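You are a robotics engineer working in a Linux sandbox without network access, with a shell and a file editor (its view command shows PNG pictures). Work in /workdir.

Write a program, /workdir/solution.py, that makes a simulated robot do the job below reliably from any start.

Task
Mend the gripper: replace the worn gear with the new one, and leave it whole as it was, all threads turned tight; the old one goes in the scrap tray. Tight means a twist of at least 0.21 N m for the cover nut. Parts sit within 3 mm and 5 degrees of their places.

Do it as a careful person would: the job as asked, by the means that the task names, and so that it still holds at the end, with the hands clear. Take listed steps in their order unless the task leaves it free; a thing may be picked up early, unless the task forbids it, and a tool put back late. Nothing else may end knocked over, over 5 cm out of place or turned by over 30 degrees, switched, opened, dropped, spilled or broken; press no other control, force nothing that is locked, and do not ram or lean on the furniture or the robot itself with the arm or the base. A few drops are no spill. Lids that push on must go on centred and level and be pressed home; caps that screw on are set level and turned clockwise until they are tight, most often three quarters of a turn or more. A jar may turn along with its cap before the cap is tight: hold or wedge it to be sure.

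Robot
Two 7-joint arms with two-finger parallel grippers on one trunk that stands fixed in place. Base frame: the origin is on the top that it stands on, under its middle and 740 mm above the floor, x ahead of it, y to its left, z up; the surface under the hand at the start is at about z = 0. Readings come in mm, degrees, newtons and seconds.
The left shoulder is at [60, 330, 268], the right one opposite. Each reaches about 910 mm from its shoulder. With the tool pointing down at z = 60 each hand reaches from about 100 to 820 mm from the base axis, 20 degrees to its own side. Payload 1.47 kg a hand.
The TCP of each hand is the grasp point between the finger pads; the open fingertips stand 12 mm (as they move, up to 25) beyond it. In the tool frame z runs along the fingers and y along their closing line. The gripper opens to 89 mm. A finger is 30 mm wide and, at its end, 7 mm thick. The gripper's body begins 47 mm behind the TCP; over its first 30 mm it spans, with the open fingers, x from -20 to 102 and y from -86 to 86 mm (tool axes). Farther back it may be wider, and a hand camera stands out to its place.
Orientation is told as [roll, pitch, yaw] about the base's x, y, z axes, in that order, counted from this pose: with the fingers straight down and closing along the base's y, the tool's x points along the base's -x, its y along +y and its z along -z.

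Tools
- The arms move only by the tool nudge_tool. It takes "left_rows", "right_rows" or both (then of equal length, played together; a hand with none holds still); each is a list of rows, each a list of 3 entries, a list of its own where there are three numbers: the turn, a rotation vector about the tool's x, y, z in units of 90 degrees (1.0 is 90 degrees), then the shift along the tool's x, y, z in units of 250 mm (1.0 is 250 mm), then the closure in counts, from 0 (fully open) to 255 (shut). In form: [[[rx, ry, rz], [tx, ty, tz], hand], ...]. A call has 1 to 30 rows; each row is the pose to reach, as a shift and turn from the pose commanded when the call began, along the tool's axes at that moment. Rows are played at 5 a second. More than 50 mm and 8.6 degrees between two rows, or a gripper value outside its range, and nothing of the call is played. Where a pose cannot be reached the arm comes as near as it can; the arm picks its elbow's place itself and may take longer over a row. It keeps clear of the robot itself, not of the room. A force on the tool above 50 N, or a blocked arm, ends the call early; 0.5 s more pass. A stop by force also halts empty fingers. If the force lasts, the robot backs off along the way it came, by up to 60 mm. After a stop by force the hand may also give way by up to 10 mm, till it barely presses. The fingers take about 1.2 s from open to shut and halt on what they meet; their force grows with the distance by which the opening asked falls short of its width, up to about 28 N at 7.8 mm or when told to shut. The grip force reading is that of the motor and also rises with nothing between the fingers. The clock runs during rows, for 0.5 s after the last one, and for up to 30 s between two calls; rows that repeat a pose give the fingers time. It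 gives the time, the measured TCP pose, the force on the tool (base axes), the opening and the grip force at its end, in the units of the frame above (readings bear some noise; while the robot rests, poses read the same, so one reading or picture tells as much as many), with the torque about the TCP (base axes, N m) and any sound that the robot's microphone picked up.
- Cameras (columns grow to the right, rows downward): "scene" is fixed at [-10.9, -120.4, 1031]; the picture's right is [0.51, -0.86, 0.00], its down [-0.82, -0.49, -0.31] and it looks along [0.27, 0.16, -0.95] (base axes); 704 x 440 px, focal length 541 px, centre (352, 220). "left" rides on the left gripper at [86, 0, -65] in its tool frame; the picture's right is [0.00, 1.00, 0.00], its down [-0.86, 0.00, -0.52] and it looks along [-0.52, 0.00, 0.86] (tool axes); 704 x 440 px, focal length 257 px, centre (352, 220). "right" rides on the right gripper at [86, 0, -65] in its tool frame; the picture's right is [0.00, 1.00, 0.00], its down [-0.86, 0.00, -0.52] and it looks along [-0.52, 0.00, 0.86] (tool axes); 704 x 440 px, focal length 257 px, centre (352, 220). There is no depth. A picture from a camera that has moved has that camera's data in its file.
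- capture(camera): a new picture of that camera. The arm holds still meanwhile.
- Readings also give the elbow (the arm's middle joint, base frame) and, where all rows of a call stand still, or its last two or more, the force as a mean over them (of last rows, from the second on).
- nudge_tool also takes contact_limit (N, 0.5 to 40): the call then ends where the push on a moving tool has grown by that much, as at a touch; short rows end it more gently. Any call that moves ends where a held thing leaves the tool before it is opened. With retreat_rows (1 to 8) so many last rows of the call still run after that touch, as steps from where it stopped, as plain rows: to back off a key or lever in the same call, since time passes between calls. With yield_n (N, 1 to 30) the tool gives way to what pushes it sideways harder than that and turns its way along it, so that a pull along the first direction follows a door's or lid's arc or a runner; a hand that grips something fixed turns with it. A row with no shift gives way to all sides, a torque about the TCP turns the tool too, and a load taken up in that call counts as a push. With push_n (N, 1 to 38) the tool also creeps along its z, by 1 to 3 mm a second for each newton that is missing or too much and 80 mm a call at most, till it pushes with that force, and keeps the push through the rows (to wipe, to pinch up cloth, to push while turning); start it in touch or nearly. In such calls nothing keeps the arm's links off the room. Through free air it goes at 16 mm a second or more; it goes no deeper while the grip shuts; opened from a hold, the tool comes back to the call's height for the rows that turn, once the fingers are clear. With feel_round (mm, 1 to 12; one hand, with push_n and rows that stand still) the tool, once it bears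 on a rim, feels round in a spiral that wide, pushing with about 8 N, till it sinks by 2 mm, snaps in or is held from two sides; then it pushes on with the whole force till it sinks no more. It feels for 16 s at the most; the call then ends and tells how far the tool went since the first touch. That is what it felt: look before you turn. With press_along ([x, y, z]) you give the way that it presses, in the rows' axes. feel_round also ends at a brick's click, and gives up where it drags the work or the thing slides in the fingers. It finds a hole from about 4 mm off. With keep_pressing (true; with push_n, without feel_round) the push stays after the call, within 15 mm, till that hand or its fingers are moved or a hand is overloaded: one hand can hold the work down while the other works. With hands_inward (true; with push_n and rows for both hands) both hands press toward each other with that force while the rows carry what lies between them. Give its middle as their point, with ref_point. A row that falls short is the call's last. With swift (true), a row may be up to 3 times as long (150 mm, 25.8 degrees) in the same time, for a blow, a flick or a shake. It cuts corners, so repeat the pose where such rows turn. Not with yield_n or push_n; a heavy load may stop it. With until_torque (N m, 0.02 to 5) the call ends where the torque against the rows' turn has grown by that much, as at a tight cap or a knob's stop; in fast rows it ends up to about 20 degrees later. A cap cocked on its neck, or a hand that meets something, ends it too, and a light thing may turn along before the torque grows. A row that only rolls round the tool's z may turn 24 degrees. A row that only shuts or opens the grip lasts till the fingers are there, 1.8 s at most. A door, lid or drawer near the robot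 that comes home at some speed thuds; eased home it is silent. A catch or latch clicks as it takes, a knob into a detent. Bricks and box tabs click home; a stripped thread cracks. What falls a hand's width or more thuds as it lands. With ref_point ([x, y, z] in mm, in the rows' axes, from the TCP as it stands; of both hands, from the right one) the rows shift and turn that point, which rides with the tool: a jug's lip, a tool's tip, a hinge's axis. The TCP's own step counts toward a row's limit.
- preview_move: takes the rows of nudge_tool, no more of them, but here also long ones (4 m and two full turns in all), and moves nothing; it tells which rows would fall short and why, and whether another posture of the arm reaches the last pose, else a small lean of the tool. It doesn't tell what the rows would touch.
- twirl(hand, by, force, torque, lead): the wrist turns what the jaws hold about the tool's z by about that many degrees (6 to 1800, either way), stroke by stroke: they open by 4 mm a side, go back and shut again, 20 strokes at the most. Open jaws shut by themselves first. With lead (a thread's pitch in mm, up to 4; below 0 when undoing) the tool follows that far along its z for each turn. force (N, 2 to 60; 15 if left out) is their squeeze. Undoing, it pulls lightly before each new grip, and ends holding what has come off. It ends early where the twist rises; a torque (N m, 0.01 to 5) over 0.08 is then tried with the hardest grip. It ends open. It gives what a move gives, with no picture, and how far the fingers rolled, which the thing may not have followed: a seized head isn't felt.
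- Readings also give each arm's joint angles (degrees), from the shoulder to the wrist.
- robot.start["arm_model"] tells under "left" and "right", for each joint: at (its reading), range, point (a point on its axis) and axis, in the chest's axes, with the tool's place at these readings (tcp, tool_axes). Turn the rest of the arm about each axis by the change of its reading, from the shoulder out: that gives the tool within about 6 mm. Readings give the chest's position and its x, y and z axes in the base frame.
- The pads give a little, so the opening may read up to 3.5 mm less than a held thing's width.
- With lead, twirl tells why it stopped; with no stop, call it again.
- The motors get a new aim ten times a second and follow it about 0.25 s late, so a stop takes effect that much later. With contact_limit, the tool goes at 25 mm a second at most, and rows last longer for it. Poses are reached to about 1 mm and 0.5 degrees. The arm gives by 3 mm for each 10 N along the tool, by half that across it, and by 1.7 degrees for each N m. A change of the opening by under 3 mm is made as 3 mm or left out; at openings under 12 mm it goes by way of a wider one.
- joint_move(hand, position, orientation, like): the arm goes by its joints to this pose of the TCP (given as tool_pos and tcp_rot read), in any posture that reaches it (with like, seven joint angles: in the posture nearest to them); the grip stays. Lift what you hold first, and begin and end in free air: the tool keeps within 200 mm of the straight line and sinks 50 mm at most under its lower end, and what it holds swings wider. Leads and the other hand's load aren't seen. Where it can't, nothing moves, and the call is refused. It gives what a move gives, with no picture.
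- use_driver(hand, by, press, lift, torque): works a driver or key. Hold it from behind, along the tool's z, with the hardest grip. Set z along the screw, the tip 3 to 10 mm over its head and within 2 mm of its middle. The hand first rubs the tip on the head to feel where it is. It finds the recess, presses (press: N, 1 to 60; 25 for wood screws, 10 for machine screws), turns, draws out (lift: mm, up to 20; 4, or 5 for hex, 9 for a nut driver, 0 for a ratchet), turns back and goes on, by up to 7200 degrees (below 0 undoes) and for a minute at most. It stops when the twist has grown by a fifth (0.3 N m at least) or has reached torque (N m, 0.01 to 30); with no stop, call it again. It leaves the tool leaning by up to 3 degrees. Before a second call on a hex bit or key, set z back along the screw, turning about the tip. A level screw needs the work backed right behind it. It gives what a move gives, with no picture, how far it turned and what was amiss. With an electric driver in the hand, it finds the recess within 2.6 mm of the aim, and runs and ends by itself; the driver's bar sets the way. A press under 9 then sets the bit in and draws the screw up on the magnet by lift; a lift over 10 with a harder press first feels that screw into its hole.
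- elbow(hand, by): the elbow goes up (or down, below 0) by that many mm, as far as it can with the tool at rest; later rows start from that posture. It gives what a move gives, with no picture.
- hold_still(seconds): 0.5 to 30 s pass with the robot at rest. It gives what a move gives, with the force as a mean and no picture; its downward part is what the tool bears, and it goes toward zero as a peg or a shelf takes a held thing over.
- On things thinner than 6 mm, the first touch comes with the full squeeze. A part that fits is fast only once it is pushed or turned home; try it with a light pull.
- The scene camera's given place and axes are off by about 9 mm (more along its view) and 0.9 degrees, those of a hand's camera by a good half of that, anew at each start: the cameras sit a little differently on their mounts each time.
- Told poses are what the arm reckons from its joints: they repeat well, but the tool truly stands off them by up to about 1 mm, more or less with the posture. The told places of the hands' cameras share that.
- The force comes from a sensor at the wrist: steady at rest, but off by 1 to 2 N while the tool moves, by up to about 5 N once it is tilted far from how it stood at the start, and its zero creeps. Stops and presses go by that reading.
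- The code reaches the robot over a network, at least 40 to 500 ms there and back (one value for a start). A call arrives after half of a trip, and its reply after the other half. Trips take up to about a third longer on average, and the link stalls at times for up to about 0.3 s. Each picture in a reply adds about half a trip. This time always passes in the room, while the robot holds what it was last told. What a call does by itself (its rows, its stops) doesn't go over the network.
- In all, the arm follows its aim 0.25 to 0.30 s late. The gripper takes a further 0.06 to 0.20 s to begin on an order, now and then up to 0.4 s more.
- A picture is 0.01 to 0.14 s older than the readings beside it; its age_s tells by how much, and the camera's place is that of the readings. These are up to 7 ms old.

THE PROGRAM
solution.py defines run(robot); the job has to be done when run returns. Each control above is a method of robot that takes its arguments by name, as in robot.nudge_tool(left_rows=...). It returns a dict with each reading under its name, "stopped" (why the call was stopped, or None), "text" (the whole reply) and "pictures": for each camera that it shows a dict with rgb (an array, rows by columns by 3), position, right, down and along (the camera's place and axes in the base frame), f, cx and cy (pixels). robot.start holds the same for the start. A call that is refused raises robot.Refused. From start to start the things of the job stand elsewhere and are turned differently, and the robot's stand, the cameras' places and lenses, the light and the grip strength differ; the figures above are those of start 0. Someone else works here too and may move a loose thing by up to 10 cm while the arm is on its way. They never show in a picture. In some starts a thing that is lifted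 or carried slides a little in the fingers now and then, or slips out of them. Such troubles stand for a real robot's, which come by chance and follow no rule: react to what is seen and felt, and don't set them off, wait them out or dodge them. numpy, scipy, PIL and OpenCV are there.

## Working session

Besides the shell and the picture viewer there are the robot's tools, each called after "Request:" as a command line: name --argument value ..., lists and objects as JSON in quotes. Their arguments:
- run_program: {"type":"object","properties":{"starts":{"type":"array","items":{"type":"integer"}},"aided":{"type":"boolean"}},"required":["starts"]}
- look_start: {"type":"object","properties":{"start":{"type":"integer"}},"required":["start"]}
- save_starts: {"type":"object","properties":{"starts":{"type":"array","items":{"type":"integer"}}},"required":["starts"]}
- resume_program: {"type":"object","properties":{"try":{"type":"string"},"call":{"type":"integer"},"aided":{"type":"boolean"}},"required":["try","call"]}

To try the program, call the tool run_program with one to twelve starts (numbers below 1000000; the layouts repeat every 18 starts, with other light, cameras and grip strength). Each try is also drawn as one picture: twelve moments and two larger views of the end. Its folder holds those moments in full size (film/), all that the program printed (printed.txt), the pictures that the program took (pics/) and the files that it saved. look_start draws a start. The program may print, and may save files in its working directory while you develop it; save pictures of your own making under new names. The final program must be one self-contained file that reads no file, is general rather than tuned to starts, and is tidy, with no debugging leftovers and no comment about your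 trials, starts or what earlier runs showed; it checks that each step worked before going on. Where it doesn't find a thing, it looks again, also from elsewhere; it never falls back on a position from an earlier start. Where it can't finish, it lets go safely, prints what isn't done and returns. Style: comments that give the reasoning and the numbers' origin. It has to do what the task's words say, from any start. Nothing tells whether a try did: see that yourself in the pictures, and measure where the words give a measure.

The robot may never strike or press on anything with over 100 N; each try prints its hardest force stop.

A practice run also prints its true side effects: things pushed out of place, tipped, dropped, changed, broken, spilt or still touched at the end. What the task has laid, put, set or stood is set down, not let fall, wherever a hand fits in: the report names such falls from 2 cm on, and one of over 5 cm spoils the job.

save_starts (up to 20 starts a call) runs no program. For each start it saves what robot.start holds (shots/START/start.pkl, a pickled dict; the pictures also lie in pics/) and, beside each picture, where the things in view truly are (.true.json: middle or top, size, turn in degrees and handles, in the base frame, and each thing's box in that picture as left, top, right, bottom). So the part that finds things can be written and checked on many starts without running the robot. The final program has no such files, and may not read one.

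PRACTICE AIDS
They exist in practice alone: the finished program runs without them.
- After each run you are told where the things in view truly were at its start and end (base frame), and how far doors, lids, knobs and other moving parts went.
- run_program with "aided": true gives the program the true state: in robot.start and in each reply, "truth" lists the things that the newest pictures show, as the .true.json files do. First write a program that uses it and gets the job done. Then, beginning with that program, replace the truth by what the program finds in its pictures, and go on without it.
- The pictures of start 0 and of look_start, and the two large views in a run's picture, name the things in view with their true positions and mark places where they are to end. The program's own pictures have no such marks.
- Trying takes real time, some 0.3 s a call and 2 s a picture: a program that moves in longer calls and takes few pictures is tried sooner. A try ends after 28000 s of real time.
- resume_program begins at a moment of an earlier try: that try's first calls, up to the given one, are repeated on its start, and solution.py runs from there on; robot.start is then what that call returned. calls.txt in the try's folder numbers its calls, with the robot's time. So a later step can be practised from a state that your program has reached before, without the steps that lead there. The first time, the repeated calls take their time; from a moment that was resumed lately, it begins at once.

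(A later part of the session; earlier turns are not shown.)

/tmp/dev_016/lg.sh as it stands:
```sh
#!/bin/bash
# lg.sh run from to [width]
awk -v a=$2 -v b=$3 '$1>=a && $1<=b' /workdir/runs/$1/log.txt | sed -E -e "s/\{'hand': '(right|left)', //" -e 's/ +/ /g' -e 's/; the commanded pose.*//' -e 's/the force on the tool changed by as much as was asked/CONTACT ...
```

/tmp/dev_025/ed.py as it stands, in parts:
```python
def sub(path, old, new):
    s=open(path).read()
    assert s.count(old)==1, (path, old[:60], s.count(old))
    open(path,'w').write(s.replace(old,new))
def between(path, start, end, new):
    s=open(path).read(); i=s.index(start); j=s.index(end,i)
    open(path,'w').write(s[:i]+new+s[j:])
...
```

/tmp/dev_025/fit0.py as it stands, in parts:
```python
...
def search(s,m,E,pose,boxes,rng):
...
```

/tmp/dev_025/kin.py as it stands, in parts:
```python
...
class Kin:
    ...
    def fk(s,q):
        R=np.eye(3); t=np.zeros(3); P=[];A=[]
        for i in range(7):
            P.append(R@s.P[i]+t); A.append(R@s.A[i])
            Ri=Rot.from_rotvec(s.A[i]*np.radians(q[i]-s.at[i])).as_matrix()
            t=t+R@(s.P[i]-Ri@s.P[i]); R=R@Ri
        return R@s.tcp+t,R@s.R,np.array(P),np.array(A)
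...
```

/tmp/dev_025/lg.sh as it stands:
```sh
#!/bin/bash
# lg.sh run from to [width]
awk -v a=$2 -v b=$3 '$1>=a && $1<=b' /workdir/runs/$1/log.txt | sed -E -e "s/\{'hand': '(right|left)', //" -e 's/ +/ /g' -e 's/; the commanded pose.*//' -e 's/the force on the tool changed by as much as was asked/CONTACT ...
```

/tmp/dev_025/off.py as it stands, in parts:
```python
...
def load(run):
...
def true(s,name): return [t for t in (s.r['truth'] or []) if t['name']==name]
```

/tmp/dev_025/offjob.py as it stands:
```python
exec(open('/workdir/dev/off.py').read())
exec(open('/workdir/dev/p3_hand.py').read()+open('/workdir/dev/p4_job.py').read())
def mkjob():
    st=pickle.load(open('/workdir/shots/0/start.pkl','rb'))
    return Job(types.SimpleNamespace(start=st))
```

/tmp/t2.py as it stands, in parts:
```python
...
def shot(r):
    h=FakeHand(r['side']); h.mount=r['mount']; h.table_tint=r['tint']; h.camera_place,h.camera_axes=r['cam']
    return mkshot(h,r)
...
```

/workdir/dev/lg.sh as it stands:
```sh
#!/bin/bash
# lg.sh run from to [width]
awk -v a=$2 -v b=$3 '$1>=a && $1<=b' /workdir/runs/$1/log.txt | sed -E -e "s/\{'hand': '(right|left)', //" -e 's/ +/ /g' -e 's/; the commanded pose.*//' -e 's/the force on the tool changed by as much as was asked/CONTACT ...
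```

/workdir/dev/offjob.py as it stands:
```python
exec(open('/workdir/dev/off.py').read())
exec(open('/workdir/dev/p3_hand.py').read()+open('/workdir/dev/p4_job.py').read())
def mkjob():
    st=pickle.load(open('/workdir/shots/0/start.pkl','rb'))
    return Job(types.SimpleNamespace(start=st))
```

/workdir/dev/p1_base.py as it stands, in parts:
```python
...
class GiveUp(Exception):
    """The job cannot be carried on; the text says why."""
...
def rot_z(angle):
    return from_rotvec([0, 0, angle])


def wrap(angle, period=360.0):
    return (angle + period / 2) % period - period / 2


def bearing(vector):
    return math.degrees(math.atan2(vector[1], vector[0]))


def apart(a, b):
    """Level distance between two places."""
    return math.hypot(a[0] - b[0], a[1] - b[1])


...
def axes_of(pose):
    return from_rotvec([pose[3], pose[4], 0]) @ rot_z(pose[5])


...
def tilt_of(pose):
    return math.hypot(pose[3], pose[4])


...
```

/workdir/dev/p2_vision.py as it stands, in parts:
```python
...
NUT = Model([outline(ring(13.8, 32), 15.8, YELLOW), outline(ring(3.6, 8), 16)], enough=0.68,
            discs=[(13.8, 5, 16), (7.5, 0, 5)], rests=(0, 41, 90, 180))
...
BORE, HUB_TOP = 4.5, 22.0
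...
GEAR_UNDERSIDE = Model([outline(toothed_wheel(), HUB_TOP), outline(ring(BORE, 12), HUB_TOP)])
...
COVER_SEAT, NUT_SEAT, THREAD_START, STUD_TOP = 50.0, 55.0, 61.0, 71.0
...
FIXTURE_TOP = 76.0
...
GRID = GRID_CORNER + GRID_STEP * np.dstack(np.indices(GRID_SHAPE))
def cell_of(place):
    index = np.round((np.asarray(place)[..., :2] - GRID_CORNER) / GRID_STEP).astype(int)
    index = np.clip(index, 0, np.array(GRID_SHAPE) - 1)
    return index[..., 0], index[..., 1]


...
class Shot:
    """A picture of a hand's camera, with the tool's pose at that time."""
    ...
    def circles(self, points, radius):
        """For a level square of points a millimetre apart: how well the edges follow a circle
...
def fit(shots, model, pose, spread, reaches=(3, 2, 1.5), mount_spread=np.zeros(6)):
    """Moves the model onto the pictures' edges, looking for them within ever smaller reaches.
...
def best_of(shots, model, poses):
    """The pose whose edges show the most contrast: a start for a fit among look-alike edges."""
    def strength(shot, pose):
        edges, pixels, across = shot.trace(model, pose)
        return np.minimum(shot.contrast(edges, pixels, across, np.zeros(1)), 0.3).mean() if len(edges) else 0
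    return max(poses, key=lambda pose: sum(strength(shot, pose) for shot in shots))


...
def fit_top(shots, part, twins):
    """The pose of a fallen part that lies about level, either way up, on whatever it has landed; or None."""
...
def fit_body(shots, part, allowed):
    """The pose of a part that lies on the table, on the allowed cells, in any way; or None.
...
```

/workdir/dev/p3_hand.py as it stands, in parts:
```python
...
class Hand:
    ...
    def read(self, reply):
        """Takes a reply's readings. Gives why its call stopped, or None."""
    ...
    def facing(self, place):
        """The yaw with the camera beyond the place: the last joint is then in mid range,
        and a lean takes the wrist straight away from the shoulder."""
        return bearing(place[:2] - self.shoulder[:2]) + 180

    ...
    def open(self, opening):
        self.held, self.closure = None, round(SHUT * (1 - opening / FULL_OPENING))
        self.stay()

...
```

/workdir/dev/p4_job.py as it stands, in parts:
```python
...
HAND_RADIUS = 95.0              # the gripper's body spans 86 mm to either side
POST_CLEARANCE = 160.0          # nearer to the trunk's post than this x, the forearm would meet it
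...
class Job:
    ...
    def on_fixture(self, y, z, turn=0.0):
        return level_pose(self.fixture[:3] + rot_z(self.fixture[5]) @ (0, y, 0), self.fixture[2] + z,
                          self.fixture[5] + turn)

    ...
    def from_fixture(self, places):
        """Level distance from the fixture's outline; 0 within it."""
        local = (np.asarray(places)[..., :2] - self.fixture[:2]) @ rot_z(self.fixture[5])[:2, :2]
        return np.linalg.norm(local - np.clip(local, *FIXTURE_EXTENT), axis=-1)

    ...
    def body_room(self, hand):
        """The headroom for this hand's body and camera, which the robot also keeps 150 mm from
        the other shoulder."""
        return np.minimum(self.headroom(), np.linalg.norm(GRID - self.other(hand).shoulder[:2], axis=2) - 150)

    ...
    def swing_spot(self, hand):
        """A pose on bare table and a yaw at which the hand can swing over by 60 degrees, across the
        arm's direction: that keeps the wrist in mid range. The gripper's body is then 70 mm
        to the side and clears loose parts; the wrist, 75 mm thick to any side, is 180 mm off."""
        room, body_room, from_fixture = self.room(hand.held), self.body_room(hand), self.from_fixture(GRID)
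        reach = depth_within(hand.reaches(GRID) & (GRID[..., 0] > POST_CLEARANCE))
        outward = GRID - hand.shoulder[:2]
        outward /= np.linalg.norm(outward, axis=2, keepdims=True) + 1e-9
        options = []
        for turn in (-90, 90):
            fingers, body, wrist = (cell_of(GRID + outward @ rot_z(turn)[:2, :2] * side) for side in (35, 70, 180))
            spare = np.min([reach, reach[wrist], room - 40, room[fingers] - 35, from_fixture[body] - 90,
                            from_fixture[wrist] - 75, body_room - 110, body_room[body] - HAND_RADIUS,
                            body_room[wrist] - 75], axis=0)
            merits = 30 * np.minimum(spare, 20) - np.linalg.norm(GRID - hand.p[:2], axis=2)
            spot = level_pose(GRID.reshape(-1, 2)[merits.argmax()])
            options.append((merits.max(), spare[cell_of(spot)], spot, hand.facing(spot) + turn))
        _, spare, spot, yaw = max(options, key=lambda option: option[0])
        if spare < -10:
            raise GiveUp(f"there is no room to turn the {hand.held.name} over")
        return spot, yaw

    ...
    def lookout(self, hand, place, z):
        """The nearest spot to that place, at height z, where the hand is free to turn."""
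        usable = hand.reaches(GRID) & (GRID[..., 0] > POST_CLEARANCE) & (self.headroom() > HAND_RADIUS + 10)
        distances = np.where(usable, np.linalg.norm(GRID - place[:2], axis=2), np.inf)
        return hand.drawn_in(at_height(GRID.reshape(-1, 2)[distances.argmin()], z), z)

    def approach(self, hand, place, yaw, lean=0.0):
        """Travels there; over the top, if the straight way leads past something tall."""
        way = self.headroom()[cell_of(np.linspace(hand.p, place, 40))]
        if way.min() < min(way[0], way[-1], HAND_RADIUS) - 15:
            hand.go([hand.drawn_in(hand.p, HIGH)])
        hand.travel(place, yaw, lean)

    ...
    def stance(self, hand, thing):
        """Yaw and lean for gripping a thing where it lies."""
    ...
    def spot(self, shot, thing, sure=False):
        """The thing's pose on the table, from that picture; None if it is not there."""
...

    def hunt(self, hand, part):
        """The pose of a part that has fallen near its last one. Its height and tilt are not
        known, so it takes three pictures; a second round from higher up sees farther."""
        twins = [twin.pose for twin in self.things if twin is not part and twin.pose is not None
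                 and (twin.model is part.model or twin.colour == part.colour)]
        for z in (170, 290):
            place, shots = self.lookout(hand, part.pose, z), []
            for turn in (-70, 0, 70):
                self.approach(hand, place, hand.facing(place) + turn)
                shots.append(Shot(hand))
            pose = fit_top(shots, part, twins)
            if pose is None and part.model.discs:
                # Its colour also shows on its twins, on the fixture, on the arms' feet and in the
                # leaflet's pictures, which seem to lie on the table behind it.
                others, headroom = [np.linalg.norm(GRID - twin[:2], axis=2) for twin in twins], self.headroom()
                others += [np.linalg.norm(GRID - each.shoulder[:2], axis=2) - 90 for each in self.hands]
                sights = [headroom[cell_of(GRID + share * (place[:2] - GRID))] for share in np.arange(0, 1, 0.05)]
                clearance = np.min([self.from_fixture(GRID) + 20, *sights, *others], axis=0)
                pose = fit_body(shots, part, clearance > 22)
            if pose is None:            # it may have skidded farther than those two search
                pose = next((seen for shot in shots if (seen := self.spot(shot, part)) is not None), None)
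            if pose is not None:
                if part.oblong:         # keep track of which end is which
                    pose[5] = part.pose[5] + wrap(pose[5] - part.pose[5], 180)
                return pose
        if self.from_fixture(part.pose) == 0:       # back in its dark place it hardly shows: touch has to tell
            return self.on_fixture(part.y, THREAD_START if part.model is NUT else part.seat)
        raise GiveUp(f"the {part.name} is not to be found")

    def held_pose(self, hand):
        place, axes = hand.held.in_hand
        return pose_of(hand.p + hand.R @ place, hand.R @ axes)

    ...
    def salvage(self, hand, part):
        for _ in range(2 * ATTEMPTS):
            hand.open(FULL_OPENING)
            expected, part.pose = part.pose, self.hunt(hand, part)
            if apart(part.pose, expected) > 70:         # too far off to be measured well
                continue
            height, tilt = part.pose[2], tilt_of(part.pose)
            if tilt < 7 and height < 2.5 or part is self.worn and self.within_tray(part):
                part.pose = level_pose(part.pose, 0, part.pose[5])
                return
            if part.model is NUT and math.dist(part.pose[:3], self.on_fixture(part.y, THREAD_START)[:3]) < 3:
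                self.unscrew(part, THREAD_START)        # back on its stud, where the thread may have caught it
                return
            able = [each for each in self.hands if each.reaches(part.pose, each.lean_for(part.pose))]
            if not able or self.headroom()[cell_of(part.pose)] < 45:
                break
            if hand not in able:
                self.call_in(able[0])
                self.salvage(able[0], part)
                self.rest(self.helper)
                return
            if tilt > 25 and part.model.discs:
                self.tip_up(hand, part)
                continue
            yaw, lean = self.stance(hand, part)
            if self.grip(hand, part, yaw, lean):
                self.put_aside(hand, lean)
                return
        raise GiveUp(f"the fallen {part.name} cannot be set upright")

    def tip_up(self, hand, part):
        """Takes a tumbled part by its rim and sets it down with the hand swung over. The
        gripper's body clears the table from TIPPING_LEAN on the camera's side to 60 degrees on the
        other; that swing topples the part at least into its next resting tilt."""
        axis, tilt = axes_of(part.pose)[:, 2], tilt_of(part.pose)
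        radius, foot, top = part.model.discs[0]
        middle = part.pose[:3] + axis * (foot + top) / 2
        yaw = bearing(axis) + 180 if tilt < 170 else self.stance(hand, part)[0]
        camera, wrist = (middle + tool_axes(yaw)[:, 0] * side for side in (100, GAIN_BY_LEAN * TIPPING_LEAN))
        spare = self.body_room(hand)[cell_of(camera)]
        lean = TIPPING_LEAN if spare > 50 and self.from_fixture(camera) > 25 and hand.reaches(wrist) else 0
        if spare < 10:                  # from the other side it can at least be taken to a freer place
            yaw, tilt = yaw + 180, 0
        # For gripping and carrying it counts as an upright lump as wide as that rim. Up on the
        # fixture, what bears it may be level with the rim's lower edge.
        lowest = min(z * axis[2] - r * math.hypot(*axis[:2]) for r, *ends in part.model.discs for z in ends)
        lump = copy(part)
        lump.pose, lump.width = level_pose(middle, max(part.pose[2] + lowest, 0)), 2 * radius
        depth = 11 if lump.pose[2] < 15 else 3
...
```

View /tmp/v1.png

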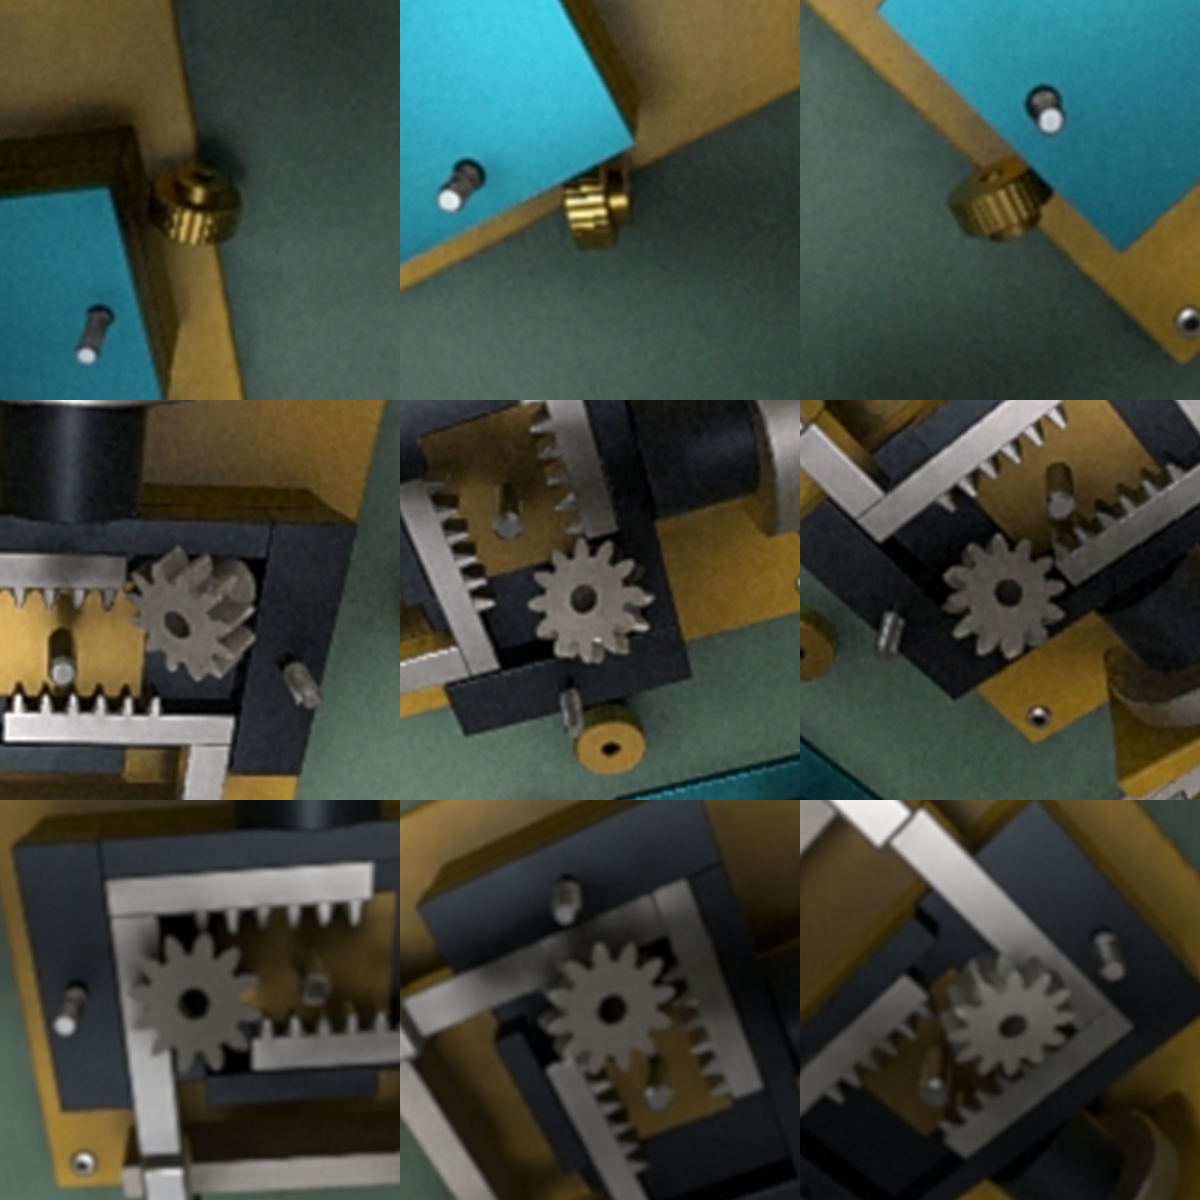

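```bash
cd /workdir; dev/lg.sh 061_start67 40 72 250 | grep -vE " fit |TRUE" | head -70
```

```text
 40 88.4 . nudge l 4r p [222.9, 419.5, 77.3] [0.0, -12.8, -151.5] w 17.1 g 28.0 F [0.0, -0.2, -0.2] Tz -0.01 e 541 q [-21, -34, -10, 172, -6, 54, 4] 
 41 94.0 . nudge l 25r p [230.2, 31.2, 90.3] [0.1, -12.8, 122.5] w 0.0 g 22.8 F [0.0, -0.5, 0.3] Tz -0.03 e 562 q [31, -1, 29, 142, 2, 52, 1] stop@25: the held thing left the tool
 41 94.0 ! carry Dropped('the new gear is lost')
 41 94.0 ! lay_down Dropped('the new gear is lost')
 41 94.0 > retrieve (left) 
 42 95.3 . nudge l 3r p [229.9, 31.4, 114.8] [0.1, -12.7, 122.6] w 0.0 g 22.6 F [-0.1, -0.2, -0.1] Tz -0.03 e 564 q [31, -5, 29, 140, 4, 57, 0] 
 42 95.3 > salvage (left,new gear) 
 43 97.7 . nudge l 2r p [230.0, 31.3, 114.8] [0.1, -12.7, 122.6] w 88.8 g 0.1 F [0.1, -0.2, 0.0] Tz -0.03 e 564 q [31, -5, 29, 140, 4, 57, 0] 
 43 97.7 > hunt (left,new gear) 
 43 97.7 > approach (left,[228. 36. 170.],49.76) 
 44 99.3 . nudge l 3r p [230.5, 31.1, 170.2] [0.1, -12.7, 122.6] w 88.8 g 0.1 F [0.0, -0.4, -0.1] Tz -0.03 e 564 q [31, -11, 28, 136, 6, 67, -2] 
 45 102.9 . nudge l 14r p [228.5, 35.5, 170.1] [0.1, 0.0, 49.7] w 88.8 g 0.1 F [-0.1, -0.1, 0.0] Tz 0.0 e 559 q [44, -22, 16, 148, 7, 54, -76] 
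 46 102.9 > approach (left,[228. 36. 170.],119.76) 
 47 106.5 . nudge l 12r p [228.0, 35.8, 169.7] [0.0, 0.0, 119.7] w 88.8 g 0.1 F [-0.3, -0.3, 0.2] Tz 0.0 e 555 q [32, -24, 27, 148, 13, 54, -11] 
 48 106.5 > approach (left,[228. 36. 170.],189.76) 
 49 110.2 . nudge l 12r p [227.7, 36.1, 170.4] [0.2, -0.2, -170.2] w 88.8 g 0.0 F [0.0, -0.2, -0.1] Tz 0.0 e 547 q [20, -28, 39, 148, 21, 56, 53] 
 50 110.2 fit_top None
 50 110.2 fit_body [ 256.12 24.33 19.55 -105.66 -61. 0. ]
 50 110.2 < hunt [ 256.12 24.33 19.55 -105.66 -61. 0. ]
 50 110.2 > tip_up (left,new gear) 
 50 110.2 > grip (left,new gear,300.00,0) 
 50 110.2 > reach_for (left,new gear,300.00,0) 
 51 118.1 . nudge l 2r p [227.7, 36.1, 170.3] [0.2, -0.2, -170.3] w 54.0 g 0.1 F [0.0, -0.3, 0.0] Tz -0.01 e 547 q [20, -28, 39, 148, 21, 56, 53] 
 52 122.3 . nudge l 17r p [254.2, 27.8, 114.9] [0.0, 0.2, -59.9] w 54.0 g 0.1 F [-0.1, -0.2, 0.2] Tz 0.0 e 540 q [-10, -26, 67, 147, 33, 49, 152] 
 53 126.7 . nudge l 18r {'contact_limit': 8} p [254.4, 28.8, 29.6] [0.0, 0.2, -59.9] w 54.0 g 0.0 F [0.1, -0.4, 0.2] Tz 0.0 e 546 q [-45, -16, 107, 150, 33, 29, 154] 
 53 126.7 < reach_for True
 54 128.5 . nudge l 2r p [254.3, 28.9, 29.6] [0.0, 0.2, -59.9] w 34.4 g 28.3 F [0.0, -0.4, 0.3] Tz 0.0 e 546 q [-45, -16, 107, 150, 33, 29, 154] 
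 54 128.5 < grip True
 54 128.5 > swing_spot (left) 
 54 128.5 < swing_spot ([ 294. -124. 0. 0. 0. 0.],27.28)
 54 128.5 > carry (left,[ 294. -124. 0. 0. 0. 0.],27.28) 
 55 130.5 . nudge l 4r p [254.6, 28.8, 67.9] [0.0, 0.2, -59.9] w 33.9 g 27.9 F [-0.2, -0.3, 0.0] Tz 0.0 e 549 q [-22, -18, 82, 150, 31, 37, 154] 
 56 136.3 . nudge l 25r p [278.0, -65.3, 68.1] [-0.1, 0.2, 132.1] w 33.9 g 27.7 F [-0.2, -0.2, 0.1] Tz 0.0 e 539 q [-75, -16, 136, 132, 18, 38, 0] 
 57 140.3 . nudge l 16r p [293.0, -124.4, 67.9] [0.0, -0.1, 27.2] w 33.9 g 28.5 F [-0.1, -0.4, 0.1] Tz 0.0 e 518 q [-89, -24, 151, 118, 17, 42, -102] 
 58 143.0 . nudge l 10r {'contact_limit': 10} p [312.6, -114.7, 57.5] [-0.4, 59.9, 27.0] w 33.9 g 27.8 F [-0.3, -0.2, 0.3] Tz 0.0 e 442 q [-120, -45, 154, 98, 67, 92, -150] 
 59 147.8 . nudge l 24r {'contact_limit': 4} p [312.1, -114.2, 25.3] [-0.1, 60.0, 27.2] w 33.9 g 28.1 F [-0.5, 0.0, 1.2] Tz 0.0 e 423 q [-121, -49, 154, 97, 68, 91, -152] stop@19: CONTACT
 59 147.8 > let_go (left,new gear) 
 60 149.3 . nudge l 2r p [312.0, -114.1, 25.2] [0.0, 60.0, 27.3] w 53.5 g 0.0 F [-0.2, -0.4, 0.4] Tz -0.03 e 423 q [-121, -49, 154, 97, 68, 91, -152] 
 61 151.3 . nudge l 6r p [312.3, -114.6, 115.1] [0.0, 60.0, 27.3] w 53.5 g 0.0 F [-0.1, -0.3, 0.3] Tz -0.02 e 469 q [-119, -38, 152, 100, 65, 95, -145] 
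 62 154.2 . nudge l 10r p [293.3, -123.8, 114.9] [-0.1, 0.2, 27.3] w 53.5 g 0.1 F [-0.3, -0.3, 0.0] Tz 0.01 e 526 q [-74, -22, 133, 116, 21, 50, -105] 
 63 155.9 . nudge l 2r p [293.7, -124.0, 115.0] [-0.3, -0.2, 27.3] w 88.8 g 0.1 F [-0.2, -0.7, 0.0] Tz 0.02 e 526 q [-73, -22, 133, 116, 21, 50, -105] 
 63 155.9 > hunt (left,new gear) 
 63 155.9 > approach (left,[ 294. -124. 170.],47.28) 
 64 157.6 . nudge l 3r p [294.1, -124.0, 170.3] [-0.3, -0.2, 27.3] w 88.8 g 0.2 F [-0.2, -0.5, -0.1] Tz 0.0 e 540 q [-72, -16, 131, 113, 14, 57, -100] 
 65 159.3 . nudge l 4r p [294.2, -124.1, 169.9] [0.1, -0.1, 47.2] w 88.8 g 0.0 F [0.0, -0.4, -0.1] Tz 0.0 e 537 q [-68, -18, 127, 112, 17, 58, -82] 
 66 159.3 > approach (left,[ 294. -124. 170.],117.28) 
 67 163.0 . nudge l 12r p [293.5, -124.2, 169.7] [0.1, -0.2, 117.3] w 88.8 g 0.0 F [0.0, -0.4, 0.2] Tz 0.01 e 528 q [-59, -24, 115, 112, 25, 60, -18] 
 68 163.0 > approach (left,[ 294. -124. 170.],187.28) 
 69 166.6 . nudge l 12r p [294.0, -123.9, 169.9] [-0.1, 0.0, -172.8] w 88.8 g 0.0 F [-0.2, -0.6, 0.3] Tz 0.01 e 502 q [-52, -35, 103, 111, 37, 66, 44] 
 70 166.6 fit_top [ 306. -116.17 0.35 -0.41 -0.37 12.81]
 70 166.6 < hunt [ 306. -116.17 0.35 -0.41 -0.37 12.81]
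 70 166.6 > rest (left) 
 71 172.2 . nudge l 8r p [293.9, -124.1, 380.2] [0.0, 0.0, -172.9] w 88.8 g 0.0 F [-0.4, -0.4, 0.1] Tz 0.01 e 526 q [-55, -28, 95, 81, 28, 96, 51] 
 72 177.0 . nudge l 20r p [282.6, 516.6, 380.0] [0.1, -0.2, 89.9] w 88.8 g 0.1 F [-0.1, -0.6, 0.2] Tz 0.01 e 514 q [8, -43, -29, 122, -19, 97, -106] 
 72 177.0 > unscrew (first nut) 
 72 177.0 > reach_for (right,first nut,249.37) 
```

```bash
cd /workdir; dev/lg.sh 061_start64 203 207 220 | grep nudge; dev/lg.sh 061_start64 220 224 220 | grep nudge; cat dev/kin.py | head -40; python3 - <<'EOF'
import json,glob
for f in sorted(glob.glob('/workdir/shots/13/pics/*.true.json'))+sorted(glob.glob('/workdir/shots/13/*.true.json')):
    for t in (lambda j: j if isinstance(j,list) else j.get('things',j))(json.load(open(f))):
        if 'leaflet' in t['name']: print(f,t)
EOF
```

```text
 204 837.2 . nudge r 2r p [276.0, 120.1, 170.1] [-0.1, 0.0, -45.4] w 54.0 g 0.0 F [0.0, 0.5, 0.2] Tz 0.0 e 538 q [-57, -19, 117, 115, 20, 58, -84] 
 205 840.7 . nudge r 14r p [267.4, 158.4, 115.2] [0.0, -20.0, -113.1] w 54.0 g 0.1 F [-0.1, 0.5, 0.3] Tz 0.0 e 433 q [-73, -51, 121, 84, 36, 89, -23] 
 206 843.0 . nudge r 8r {'contact_limit': 8} p [267.6, 158.5, 80.6] [0.0, -20.0, -113.1] w 54.0 g 0.0 F [0.2, 0.5, 0.1] Tz -0.01 e 420 q [-74, -53, 123, 86, 38, 85, -24] 
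 207 844.8 . nudge r 2r p [267.6, 158.5, 81.4] [0.0, -20.0, -113.1] w 32.3 g 21.4 F [-0.1, 0.4, 1.9] Tz -0.01 e 420 q [-74, -53, 123, 86, 38, 86, -24] 
 220 872.6 . nudge r 2r p [264.2, 149.8, 169.7] [-0.1, -0.2, -43.2] w 54.0 g 0.0 F [0.3, 0.3, 0.1] Tz -0.01 e 525 q [-59, -24, 120, 110, 24, 60, -87] 
 221 875.1 . nudge r 9r p [272.1, 150.2, 114.7] [0.2, 0.0, 10.1] w 54.0 g 0.1 F [0.2, 0.6, 0.4] Tz -0.01 e 518 q [-72, -25, 134, 113, 23, 51, -140] 
 222 877.4 . nudge r 9r {'contact_limit': 8} p [272.6, 151.8, 94.3] [0.5, -0.2, 10.1] w 54.0 g 0.1 F [1.3, -0.2, 2.2] Tz -0.04 e 511 q [-73, -27, 135, 114, 26, 49, -142] stop@8: CONTACT
 223 878.5 . nudge r 2r p [272.2, 151.2, 94.7] [0.1, -0.4, 10.1] w 54.0 g 0.6 F [2.0, 0.1, 3.1] Tz -0.07 e 511 q [-72, -27, 135, 113, 25, 49, -141] 
 224 880.0 . nudge r 4r p [271.7, 150.1, 138.7] [0.0, -0.2, 10.1] w 54.0 g 0.1 F [0.2, 0.4, 0.2] Tz -0.01 e 524 q [-70, -23, 131, 111, 21, 55, -138] 
import numpy as np, pickle
from scipy.spatial.transform import Rotation as Rot
class Kin:
    def __init__(s, m, chest=(0,0,268.)):
        s.at=np.array(m['at']); s.P=np.array(m['point'])+chest; s.A=np.array(m['axis']); s.A/=np.linalg.norm(s.A,axis=1)[:,None]
        s.tcp=np.array(m['tcp'])+chest; s.R=np.array(m['tool_axes']).T; s.rng=np.array(m['range'])
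    def fk(s,q):
        R=np.eye(3); t=np.zeros(3); P=[];A=[]
        for i in range(7):
            P.append(R@s.P[i]+t); A.append(R@s.A[i])
            Ri=Rot.from_rotvec(s.A[i]*np.radians(q[i]-s.at[i])).as_matrix()
            t=t+R@(s.P[i]-Ri@s.P[i]); R=R@Ri
        return R@s.tcp+t,R@s.R,np.array(P),np.array(A)
    def ik(s,p,Rt,q,it=100):
        q=np.array(q,float)
        for _ in range(it):
            x,R,P,A=s.fk(q)
            e=np.r_[p-x,200*Rot.from_matrix(Rt@R.T).as_rotvec()]
            if np.linalg.norm(e)<0.05: return q
            J=np.r_[np.cross(A,x-P).T,200*A.T]
            for k in range(3):
                dq=np.degrees(J.T@np.linalg.solve(J@J.T+25*np.eye(6),e))
                bad=((q<=s.rng[:,0])&(dq<0))|((q>=s.rng[:,1])&(dq>0))
                if not bad.any(): break
                J[:,bad]=0
            dq*=min(1,15/np.abs(dq).max())
            q=np.clip(q+dq,s.rng[:,0],s.rng[:,1])
        return None
if __name__=='__main__':
    np.set_printoptions(precision=1,suppress=True)
    d=pickle.load(open('/workdir/shots/0/start.pkl','rb'))
    K=Kin(d['arm_model']['left'])
    print(K.fk([36.7, -65.4, -44.6, 181.0, -44.8, 64.7, -142.3]))
    print(K.fk([0,0,0,0,0,0,0]))
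    for q4 in (181,175,170,160):
        x,R,P,A=K.fk([0,0,0,q4,0,0,0]); print(q4,np.linalg.norm(P[4]-P[0]))
    rng=np.random.default_rng(0)
    for r in (120,140,160,180,200):
        sols=[]
        for k in range(25):
/workdir/shots/13/pics/000_left.true.json {'name': 'gripper leaflet', 'centre': [440.0, 273.0, 133.0], 'size': [420.0, 193.0, 265.0], 'yaw': -81.0, 'tilt': 0, 'foot_top_z': [0.0, 265.0], 'box': [0, 85, 340, 315]}
/workdir/shots/13/pics/000_right.true.json {'name': 'gripper leaflet', 'centre': [440.0, 273.0, 133.0], 'size': [420.0, 193.0, 265.0], 'yaw': -81.0, 'tilt': 0, 'foot_top_z': [0.0, 265.0], 'box': [381, 0, 704, 274]}
/workdir/shots/13/pics/000_scene.true.json {'name': 'gripper leaflet', 'centre': [440.0, 273.0, 133.0], 'size': [420.0, 193.0, 265.0], 'yaw': -81.0, 'tilt': 0, 'foot_top_z': [0.0, 265.0], 'box': [144, 40, 379, 190]}
```

```bash
cd /workdir/dev; python3 - <<'EOF'
import pickle,numpy as np
from kin import Kin
np.set_printoptions(precision=0,suppress=True,linewidth=200)
d=pickle.load(open('/workdir/shots/13/start.pkl','rb'))
K=Kin(d['arm_model']['left'])
a=np.radians(-81); u=np.array([np.cos(a),np.sin(a),0]); v=np.array([-np.sin(a),np.cos(a),0])
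S,T=np.meshgrid(np.linspace(-210,210,85),np.linspace(0,1,60))
board=(np.array([440,273,0])+S[...,None]*u+(T[...,None]-.5)*193*v+T[...,None]*np.array([0,0,265])).reshape(-1,3)
for n,q in [(52,[-10,-26,67,147,33,49,152]),(53,[-45,-16,107,150,33,29,154]),(56,[-75,-16,136,132,18,38,0]),(57,[-89,-24,151,118,17,42,-102]),(58,[-120,-45,154,98,67,92,-150]),(59,[-121,-49,154,97,68,91,-152]),(61,[-119,-38,152,100,65,95,-145])]:
    x,R,P,A=K.fk(q)
    line=np.linspace(P[3],P[5],30); D=np.linalg.norm(line[:,None]-board,axis=2); i,j=np.unravel_index(D.argmin(),D.shape)
    print(n,'tcp',x,'elbow',P[3],'wrist',P[5],'min',D.min().round(),line[i],board[j])
EOF
```

```text
52 tcp [256.  29. 116.] elbow [-40. 263. 540.] wrist [193.  69. 363.] min 359.0 [193.  69. 363.] [480. 117. 153.]
53 tcp [256.  26.  32.] elbow [ 28. 227. 545.] wrist [192.  69. 278.] min 310.0 [192.  69. 278.] [438. 106.  94.]
56 tcp [279. -62.  66.] elbow [ 65. 208. 539.] wrist [228.  -6. 314.] min 313.0 [228.  -6. 314.] [471.  65. 130.]
57 tcp [ 290. -127.   65.] elbow [ 83. 168. 517.] wrist [243. -67. 312.] min 321.0 [243. -67. 312.] [471.  65. 130.]
58 tcp [ 311. -118.   60.] elbow [200. 133. 442.] wrist [454.  -1. 240.] min 107.0 [454.  -1. 240.] [513.  72. 189.]
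59 tcp [ 319. -109.   28.] elbow [209. 126. 425.] wrist [461.   5. 211.] min 86.0 [461.   5. 211.] [504.  70. 175.]
61 tcp [ 310. -114.  118.] elbow [187. 152. 470.] wrist [454.  10. 293.] min 128.0 [454.  10. 293.] [539.  76. 225.]
```

```bash
ls -t /tmp/*.py | head -12; grep -l swing_spot /tmp/*.py; cat /workdir/dev/ed.py
```

```text
/tmp/v1.py
/tmp/good_060.py
/tmp/trayshots.py
/tmp/t_under2.py
/tmp/t_under.py
/tmp/v.py
/tmp/e3.py
/tmp/p2_before.py
/tmp/p4_before.py
/tmp/e2.py
/tmp/e1.py
/tmp/t2.py
/tmp/e3.py
/tmp/good_060.py
/tmp/v.py
def sub(path, old, new):
    s=open(path).read()
    assert s.count(old)==1, (path, old[:60], s.count(old))
    open(path,'w').write(s.replace(old,new))
def between(path, start, end, new):
    s=open(path).read(); i=s.index(start); j=s.index(end,i)
    open(path,'w').write(s[:i]+new+s[j:])
B,V,H,P,D='p1_base.py','p2_vision.py','p3_hand.py','p4_job.py','p9_debug.py'
```

```bash
cat /tmp/v.py; cd /workdir/dev; mkdir -p /tmp/src060; cp p1_base.py p2_vision.py p3_hand.py p4_job.py /tmp/src060/
```

```text
exec(open('/workdir/dev/offjob.py').read())
from multiprocessing import Pool
old=dict(globals()); exec(open('/tmp/p4_before.py').read(),old)
runs=['059_start%d'%i for i in range(47,60) if i!=48]+['058_start%d'%i for i in (42,43,44,45,46,48)]
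def one(run):
    S=load(run); job=mkjob(); job.helper,job.main=job.hands
    if [s for s in S if 'scrap_worn_gear' in s.r['ctx']][0].r['side']=='left': job.main,job.helper=job.hands
    for s in S:
        if 'scrap_worn_gear' in s.r['ctx']: break
        if not {'hunt','mesh_phase','sits_home','sits_in_hand','lies_in_tray'}&set(s.r['ctx']): job.table|=s.mask('table',0)
    r=s.r; job.fixture=r['fixture']
    for t in job.things: t.pose=r['poses'][t.name]
    h=job.headroom()
    im=np.zeros((*GRID_SHAPE,3),np.uint8); im[job.table]=(60,120,60); im[h>95]=(90,200,90)
    im[job.from_fixture(GRID)==0]=(255,255,255)
    for t in job.things:
        if t.pose is not None: im[t.distance(GRID)==0]=(255,0,0)
    out=[run]
    for hand,col in ((job.main,(0,0,255)),(job.helper,(255,160,0))):
        hand.held=copy(job.nuts[0]); hand.held.pose=None; hand.p=job.home(job.nuts[0])[:3]
        try:
            spot,yaw=job.swing_spot(hand)
            w=spot[:3]-TOOL_LENGTH*tool_axes(yaw,-60)[:,2]
            a,b=[tuple(int(v) for v in cell_of(q)[::-1]) for q in (spot,w)]
            cv2.circle(im,a,6,col,-1); cv2.line(im,a,b,col,2); cv2.circle(im,b,37,col,1)
            out.append(spot[:2])
        except GiveUp as e: out.append('none')
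        a=job.rest_spot(hand); b=old['Job'].rest_spot(job,hand); out.append(round(apart(a,b)))
    return out,np.ascontiguousarray(im[::-1,::-1][40:,:760])
with Pool(6) as p: R=p.map(one,runs)
for o,_ in R: print(*o)
mont([cv2.resize(i,None,fx=0.6,fy=0.6,interpolation=cv2.INTER_AREA) for _,i in R],4)
```

```bash
cd /workdir/dev; python3 - <<'EOF'
exec(open('ed.py').read())
between(P,'    def hunt(self, hand, part):','    def held_pose(self, hand):','''    def search(self, hand, part, z):
        """The pose of a fallen part, sought round its last one from height z; or None.
        Its height and tilt are not known, so this takes three pictures."""
        twins = [twin.pose for twin in self.things if twin is not part and twin.pose is not None
                 and (twin.model is part.model or twin.colour == part.colour)]
        place, shots = self.lookout(hand, part.pose, z), []
        for turn in (-70, 0, 70):
            self.approach(hand, place, hand.facing(place) + turn)
            shots.append(Shot(hand))
        pose = fit_top(shots, part, twins)
        if pose is None and part.model.discs:
            # Its colour also shows on its twins, on the fixture, on the arms' feet and in the
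            # leaflet's pictures, which seem to lie on the table behind it.
            others, headroom = [np.linalg.norm(GRID - twin[:2], axis=2) for twin in twins], self.headroom()
            others += [np.linalg.norm(GRID - each.shoulder[:2], axis=2) - 90 for each in self.hands]
            sights = [headroom[cell_of(GRID + share * (place[:2] - GRID))] for share in np.arange(0, 1, 0.05)]
            clearance = np.min([self.from_fixture(GRID) + 20, *sights, *others], axis=0)
            pose = fit_body(shots, part, clearance > 22)
        if pose is None:                # it may have skidded farther than those two search
            pose = next((seen for shot in shots if (seen := self.spot(shot, part)) is not None), None)
        if pose is not None and part.oblong:            # keep track of which end is which
            pose[5] = part.pose[5] + wrap(pose[5] - part.pose[5], 180)
        return pose

    def hunt(self, hand, part):
        """The pose of a part that has fallen. What is sighted far off is measured poorly and may
        be a look-alike, so it is followed up. A second round from higher up sees farther."""
        last = part.pose
        for heights in ((170, 170, 170), (290, 170, 170)):
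            part.pose = last
            for z in heights:
                pose = self.search(hand, part, z)
                if pose is None:
                    break
                if apart(pose, part.pose) < 70:
                    return pose
                part.pose = pose
        if self.from_fixture(last) == 0:        # back in its dark place it hardly shows: touch has to tell
            return self.on_fixture(part.y, THREAD_START if part.model is NUT else part.seat)
        raise GiveUp(f"the {part.name} is not to be found")

''')
sub(P,'''            expected, part.pose = part.pose, self.hunt(hand, part)
            if apart(part.pose, expected) > 70:         # too far off to be measured well
                continue
''','''            part.pose = self.hunt(hand, part)
''')
sub(P,"(GRID[..., 0] > POST_CLEARANCE) & (self.headroom() > HAND_RADIUS + 10)","(GRID[..., 0] > POST_CLEARANCE) & (self.body_room(hand) > HAND_RADIUS + 10)")
sub(P,'''        to the side and clears loose parts; the wrist, 75 mm thick to any side, is 180 mm off."""''',
'''        to the side and clears loose parts; the wrist, 75 mm thick to any side, is 180 mm off, and
        the forearm joins it 50 mm nearer to the shoulder."""''')
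sub(P,'''            fingers, body, wrist = (cell_of(GRID + outward @ rot_z(turn)[:2, :2] * side) for side in (35, 70, 180))
''','''            across = outward @ rot_z(turn)[:2, :2]
            fingers, body, wrist, forearm = (cell_of(GRID + side * across - back * outward)
                                             for side, back in ((35, 0), (70, 0), (180, 0), (180, 50)))
''')
sub(P,"body_room[wrist] - 75], axis=0)","body_room[wrist] - 75, body_room[forearm] - 75], axis=0)")
sub(P,'''        yaw = bearing(axis) + 180 if tilt < 170 else self.stance(hand, part)[0]
''','''        yaw = bearing(axis) + 180 if tilt < 170 else self.stance(hand, part)[0]
        failures = sum(apart(middle, where) < 10 for where, _ in self.obstructed)
        yaw += (0, 35, -35, 70, -70)[failures % 5]      # a finger may have met a stud or a jaw
''')
EOF
sed -i 's/with Pool(6)/with Pool(2)/' /tmp/v.py; time python3 /tmp/v.py
```

```text
059_start47 [216. -46.] 0 [412. 292.] 0
059_start49 [238. -78.] 0 [476. -64.] 0
059_start50 [290. -38.] 0 [404. -84.] 0
059_start51 [306. -38.] 0 [374. -34.] 0
059_start52 [312. -64.] 0 [424. 270.] 0
059_start53 [ 348. -290.] 0 [314. 330.] 0
059_start54 [290. -36.] 25 [428. -74.] 0
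059_start55 [ 412. -346.] 0 [234. 134.] 0
059_start56 [ 346. -246.] 0 [350. 404.] 0
059_start57 [ 346. -238.] 25 [314. 336.] 0
059_start58 [ 348. -290.] 0 [314. 338.] 0
059_start59 [ 348. -272.] 0 [392. 306.] 0
058_start42 [ 364. -314.] 0 [312. 348.] 0
058_start43 [ 320. -336.] 0 [360. 274.] 0
058_start44 [348. -36.] 0 [362. -36.] 0
058_start45 [450. -32.] 0 [458. -34.] 0
058_start46 [ 346. -316.] 0 [314. 338.] 0
058_start48 [184. -52.] 0 [422. 270.] 0
real	0m16.394s
user	0m29.394s
sys	0m1.976s
```

```bash
cd /workdir/dev; cat > /tmp/t_steep.py <<'EOF'
import os
os.environ['OMP_NUM_THREADS']='1'; os.environ['OPENBLAS_NUM_THREADS']='1'
exec(open('/workdir/dev/offjob.py').read())
cv2.setNumThreads(1)
def fit_face2(shots, part, twins, models, radius, steep=65, cands=6):
    top = part.model.edges[:, 2].max()
    z, x, y = np.mgrid[top:top + FIXTURE_TOP:2.5, -100:101, -100:101]
    points = np.stack([part.pose[0] + x, part.pose[1] + y, z], axis=-1)
    votes = np.array([sum(shot.circles(level, radius) for shot in shots) for level in points])
    turns = [np.r_[0, 0, 0, tilts, yaw] for tilts in itertools.product(range(-60, 61, 10), repeat=2)
             for yaw in range(0, part.period or 1, 6) if math.hypot(*tilts) < steep]
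    out=[]
    for _ in range(cands):
        middle = points.reshape(-1, 3)[votes.argmax()]; v=votes.max()
        votes[np.linalg.norm(points - middle, axis=-1) < 15] = 0
        poses = [np.r_[middle - top * axes_of(turn)[:, 2], turn[3:]] for turn in turns]
        for model in models:
            pose, _, support = fit(shots, model, best_of(shots, model, poses),
                                   (4, 4, 4, 10, 10, 8 if part.period else 0), (5, 3, 2, 1.5, 1.5))
            out.append((round(float(support),2),round(float(v),2),middle.round(0),(pose[:3]+11*axes_of(pose)[:,2]).round(0),round(180-tilt_of(pose))))
    return out
cases=[('061_start67',191,'new'),('058_start49',219,'worn'),('058_start49',240,'worn'),('056_start24',150,'worn'),('056_start27',124,'worn'),('056_start28',127,'worn'),('057_start37',169,'worn'),('061_start67',46,'new'),('057_start32',162,'worn'),('056_start25',102,'worn')]
for run,n,which in cases[int(sys.argv[1])::2]:
    S=load(run); i=[k for k,s in enumerate(S) if s.r['n']==n][0]; shots=S[i:i+3]
    job=mkjob(); part=getattr(job,which); poses=shots[0].r['poses']; part.pose=poses[part.name]
    tr={t['name']:(t['centre'],t['tilt']) for s in shots for t in (s.r['truth'] or []) if t['name']==part.name}
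    t=time.time(); out=fit_face2(shots,part,[],(GEAR_UNDERSIDE,),BORE)
    print(run,n,tr,round(time.time()-t))
    for o in out: print('   ',*o)
EOF
(python3 /tmp/t_steep.py 0 > /tmp/u0.txt 2>&1 &) ; python3 /tmp/t_steep.py 1 > /tmp/u1.txt 2>&1; sleep 6; cat /tmp/u0.txt /tmp/u1.txt
```

```text
061_start67 191 {'new gear': ([242.0, 134.0, 50.0], 132)} 4
    0.88 2.03 [238. 142.  60.] [241. 134.  51.] 132
    0.33 1.73 [225. 170.  60.] [230. 162.  54.] 117
    0.37 1.49 [253. 127.  27.] [258. 120.  18.] 136
    0.26 1.41 [308. 136.  77.] [300. 133.  68.] 126
    0.21 1.39 [308. 206.  77.] [299. 203.  70.] 120
    0.28 1.38 [191. 196.  50.] [198. 201.  43.] 131
058_start49 240 {'worn gear': ([234.0, 134.0, 49.0], 122)} 4
    0.36 1.63 [226. 170.  60.] [222. 178.  54.] 125
    0.25 1.43 [193. 196.  52.] [202. 194.  47.] 119
    0.19 1.38 [310. 206.  77.] [302. 209.  71.] 126
    0.21 1.34 [309. 135.  77.] [314. 143.  73.] 119
    0.25 1.34 [205. 207.  87.] [207. 209.  75.] 162
    0.36 1.3 [213. 122.  50.] [223. 127.  43.] 121
056_start27 124 {'worn gear': ([327.0, -264.0, 17.0], 121)} 5
    0.22 1.15 [ 336. -263.   22.] [ 331. -271.   15.] 122
    0.22 1.07 [ 377. -316.   32.] [ 372. -307.   29.] 113
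    0.24 1.07 [ 326. -256.   34.] [ 332. -260.   27.] 136
    0.24 1.02 [ 292. -317.   30.] [ 301. -311.   25.] 119
    0.27 1.0 [ 292. -203.   30.] [ 302. -207.   30.] 125
    0.24 0.9 [ 323. -277.   22.] [ 329. -272.   13.] 135
057_start37 169 {'worn gear': ([291.0, -62.0, 55.0], 87)} 5
    0.33 1.83 [323. -74.  62.] [329. -74.  56.] 141
    0.2 1.7 [ 422. -170.   22.] [ 427. -170.   11.] 148
    0.31 1.62 [303. -72.  62.] [314. -72.  59.] 119
    0.3 1.47 [323. -74.  42.] [329. -83.  40.] 107
    0.32 1.38 [ 366. -118.   60.] [ 363. -110.   54.] 132
    0.22 1.37 [439. -67.  22.] [429. -67.  11.] 119
057_start32 162 {'worn gear': ([375.0, 120.0, 50.0], 0)} 5
    0.33 2.17 [374. 120.  62.] [380. 124.  53.] 143
    0.28 1.43 [341. 145.  50.] [348. 152.  47.] 114
    0.2 1.36 [314. 176.  60.] [315. 184.  54.] 118
    0.27 1.33 [339. 168.  77.] [349. 167.  70.] 124
    0.22 1.31 [457. 155.  77.] [449. 153.  71.] 118
    0.19 1.31 [398. 167.  47.] [404. 159.  42.] 112
058_start49 219 {'worn gear': ([237.0, 135.0, 49.0], 122)} 4
    0.33 2.76 [247.  31.  24.] [245.  38.  15.] 137
    0.26 1.77 [179.  31.  22.] [180.  33.  10.] 164
    0.26 1.55 [226. 171.  60.] [228. 181.  54.] 110
    0.27 1.49 [172. 113.  60.] [180. 115.  53.] 121
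    0.27 1.42 [227. 170.  42.] [223. 160.  39.] 107
    0.33 1.4 [246. 131.  52.] [236. 134.  49.] 112
056_start24 150 {'worn gear': ([209.0, -229.0, 17.0], 122)} 4
    0.24 1.77 [ 218. -226.   22.] [ 214. -237.   14.] 111
    0.25 1.19 [ 212. -238.   30.] [ 216. -241.   20.] 141
    0.39 1.17 [ 200. -219.   27.] [ 206. -223.   12.] 122
    0.23 1.08 [ 193. -203.   30.] [ 203. -205.   28.] 125
    0.18 1.05 [ 232. -233.   47.] [ 231. -232.   33.] 175
    0.23 1.02 [ 277. -317.   30.] [ 273. -309.   25.] 118
056_start28 127 {'worn gear': ([326.0, -84.0, 13.0], 122)} 5
    0.25 1.79 [276. -21.  22.] [278. -15.   9.] 145
    0.19 1.2 [285. -21.  34.] [278. -27.  30.] 112
    0.7 1.12 [334. -90.  22.] [326. -83.  15.] 122
    0.17 1.05 [263. -15.  82.] [270. -16.  74.] 134
    0.15 0.92 [314. -56.  84.] [307. -61.  81.] 132
    0.13 0.86 [372.   3.  60.] [381.   3.  48.] 124
061_start67 46 {'new gear': ([252.0, 33.0, 13.0], 122)} 5
    0.19 2.04 [225. 107.  72.] [227. 104.  62.] 166
    0.27 1.48 [149. 114.  37.] [152. 106.  32.] 119
    0.81 1.33 [257.  24.  22.] [252.  32.  14.] 122
    0.23 1.29 [308. 134.  77.] [298. 133.  73.] 124
    0.2 1.27 [220. 123.  54.] [227. 121.  49.] 122
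    0.47 1.17 [182. 123.  52.] [194. 120.  46.] 126
056_start25 102 {'worn gear': ([275.0, 120.0, 50.0], 0)} 5
    0.33 2.18 [275. 120.  62.] [278. 120.  52.] 153
    0.24 1.42 [358.  86.  77.] [351.  88.  68.] 140
    0.23 1.41 [299. 167.  50.] [293. 176.  46.] 111
    0.19 1.38 [358. 156.  77.] [349. 152.  72.] 117
    0.24 1.3 [242. 145.  50.] [251. 142.  44.] 117
    0.26 1.2 [252. 132.  50.] [259. 135.  41.] 136
```

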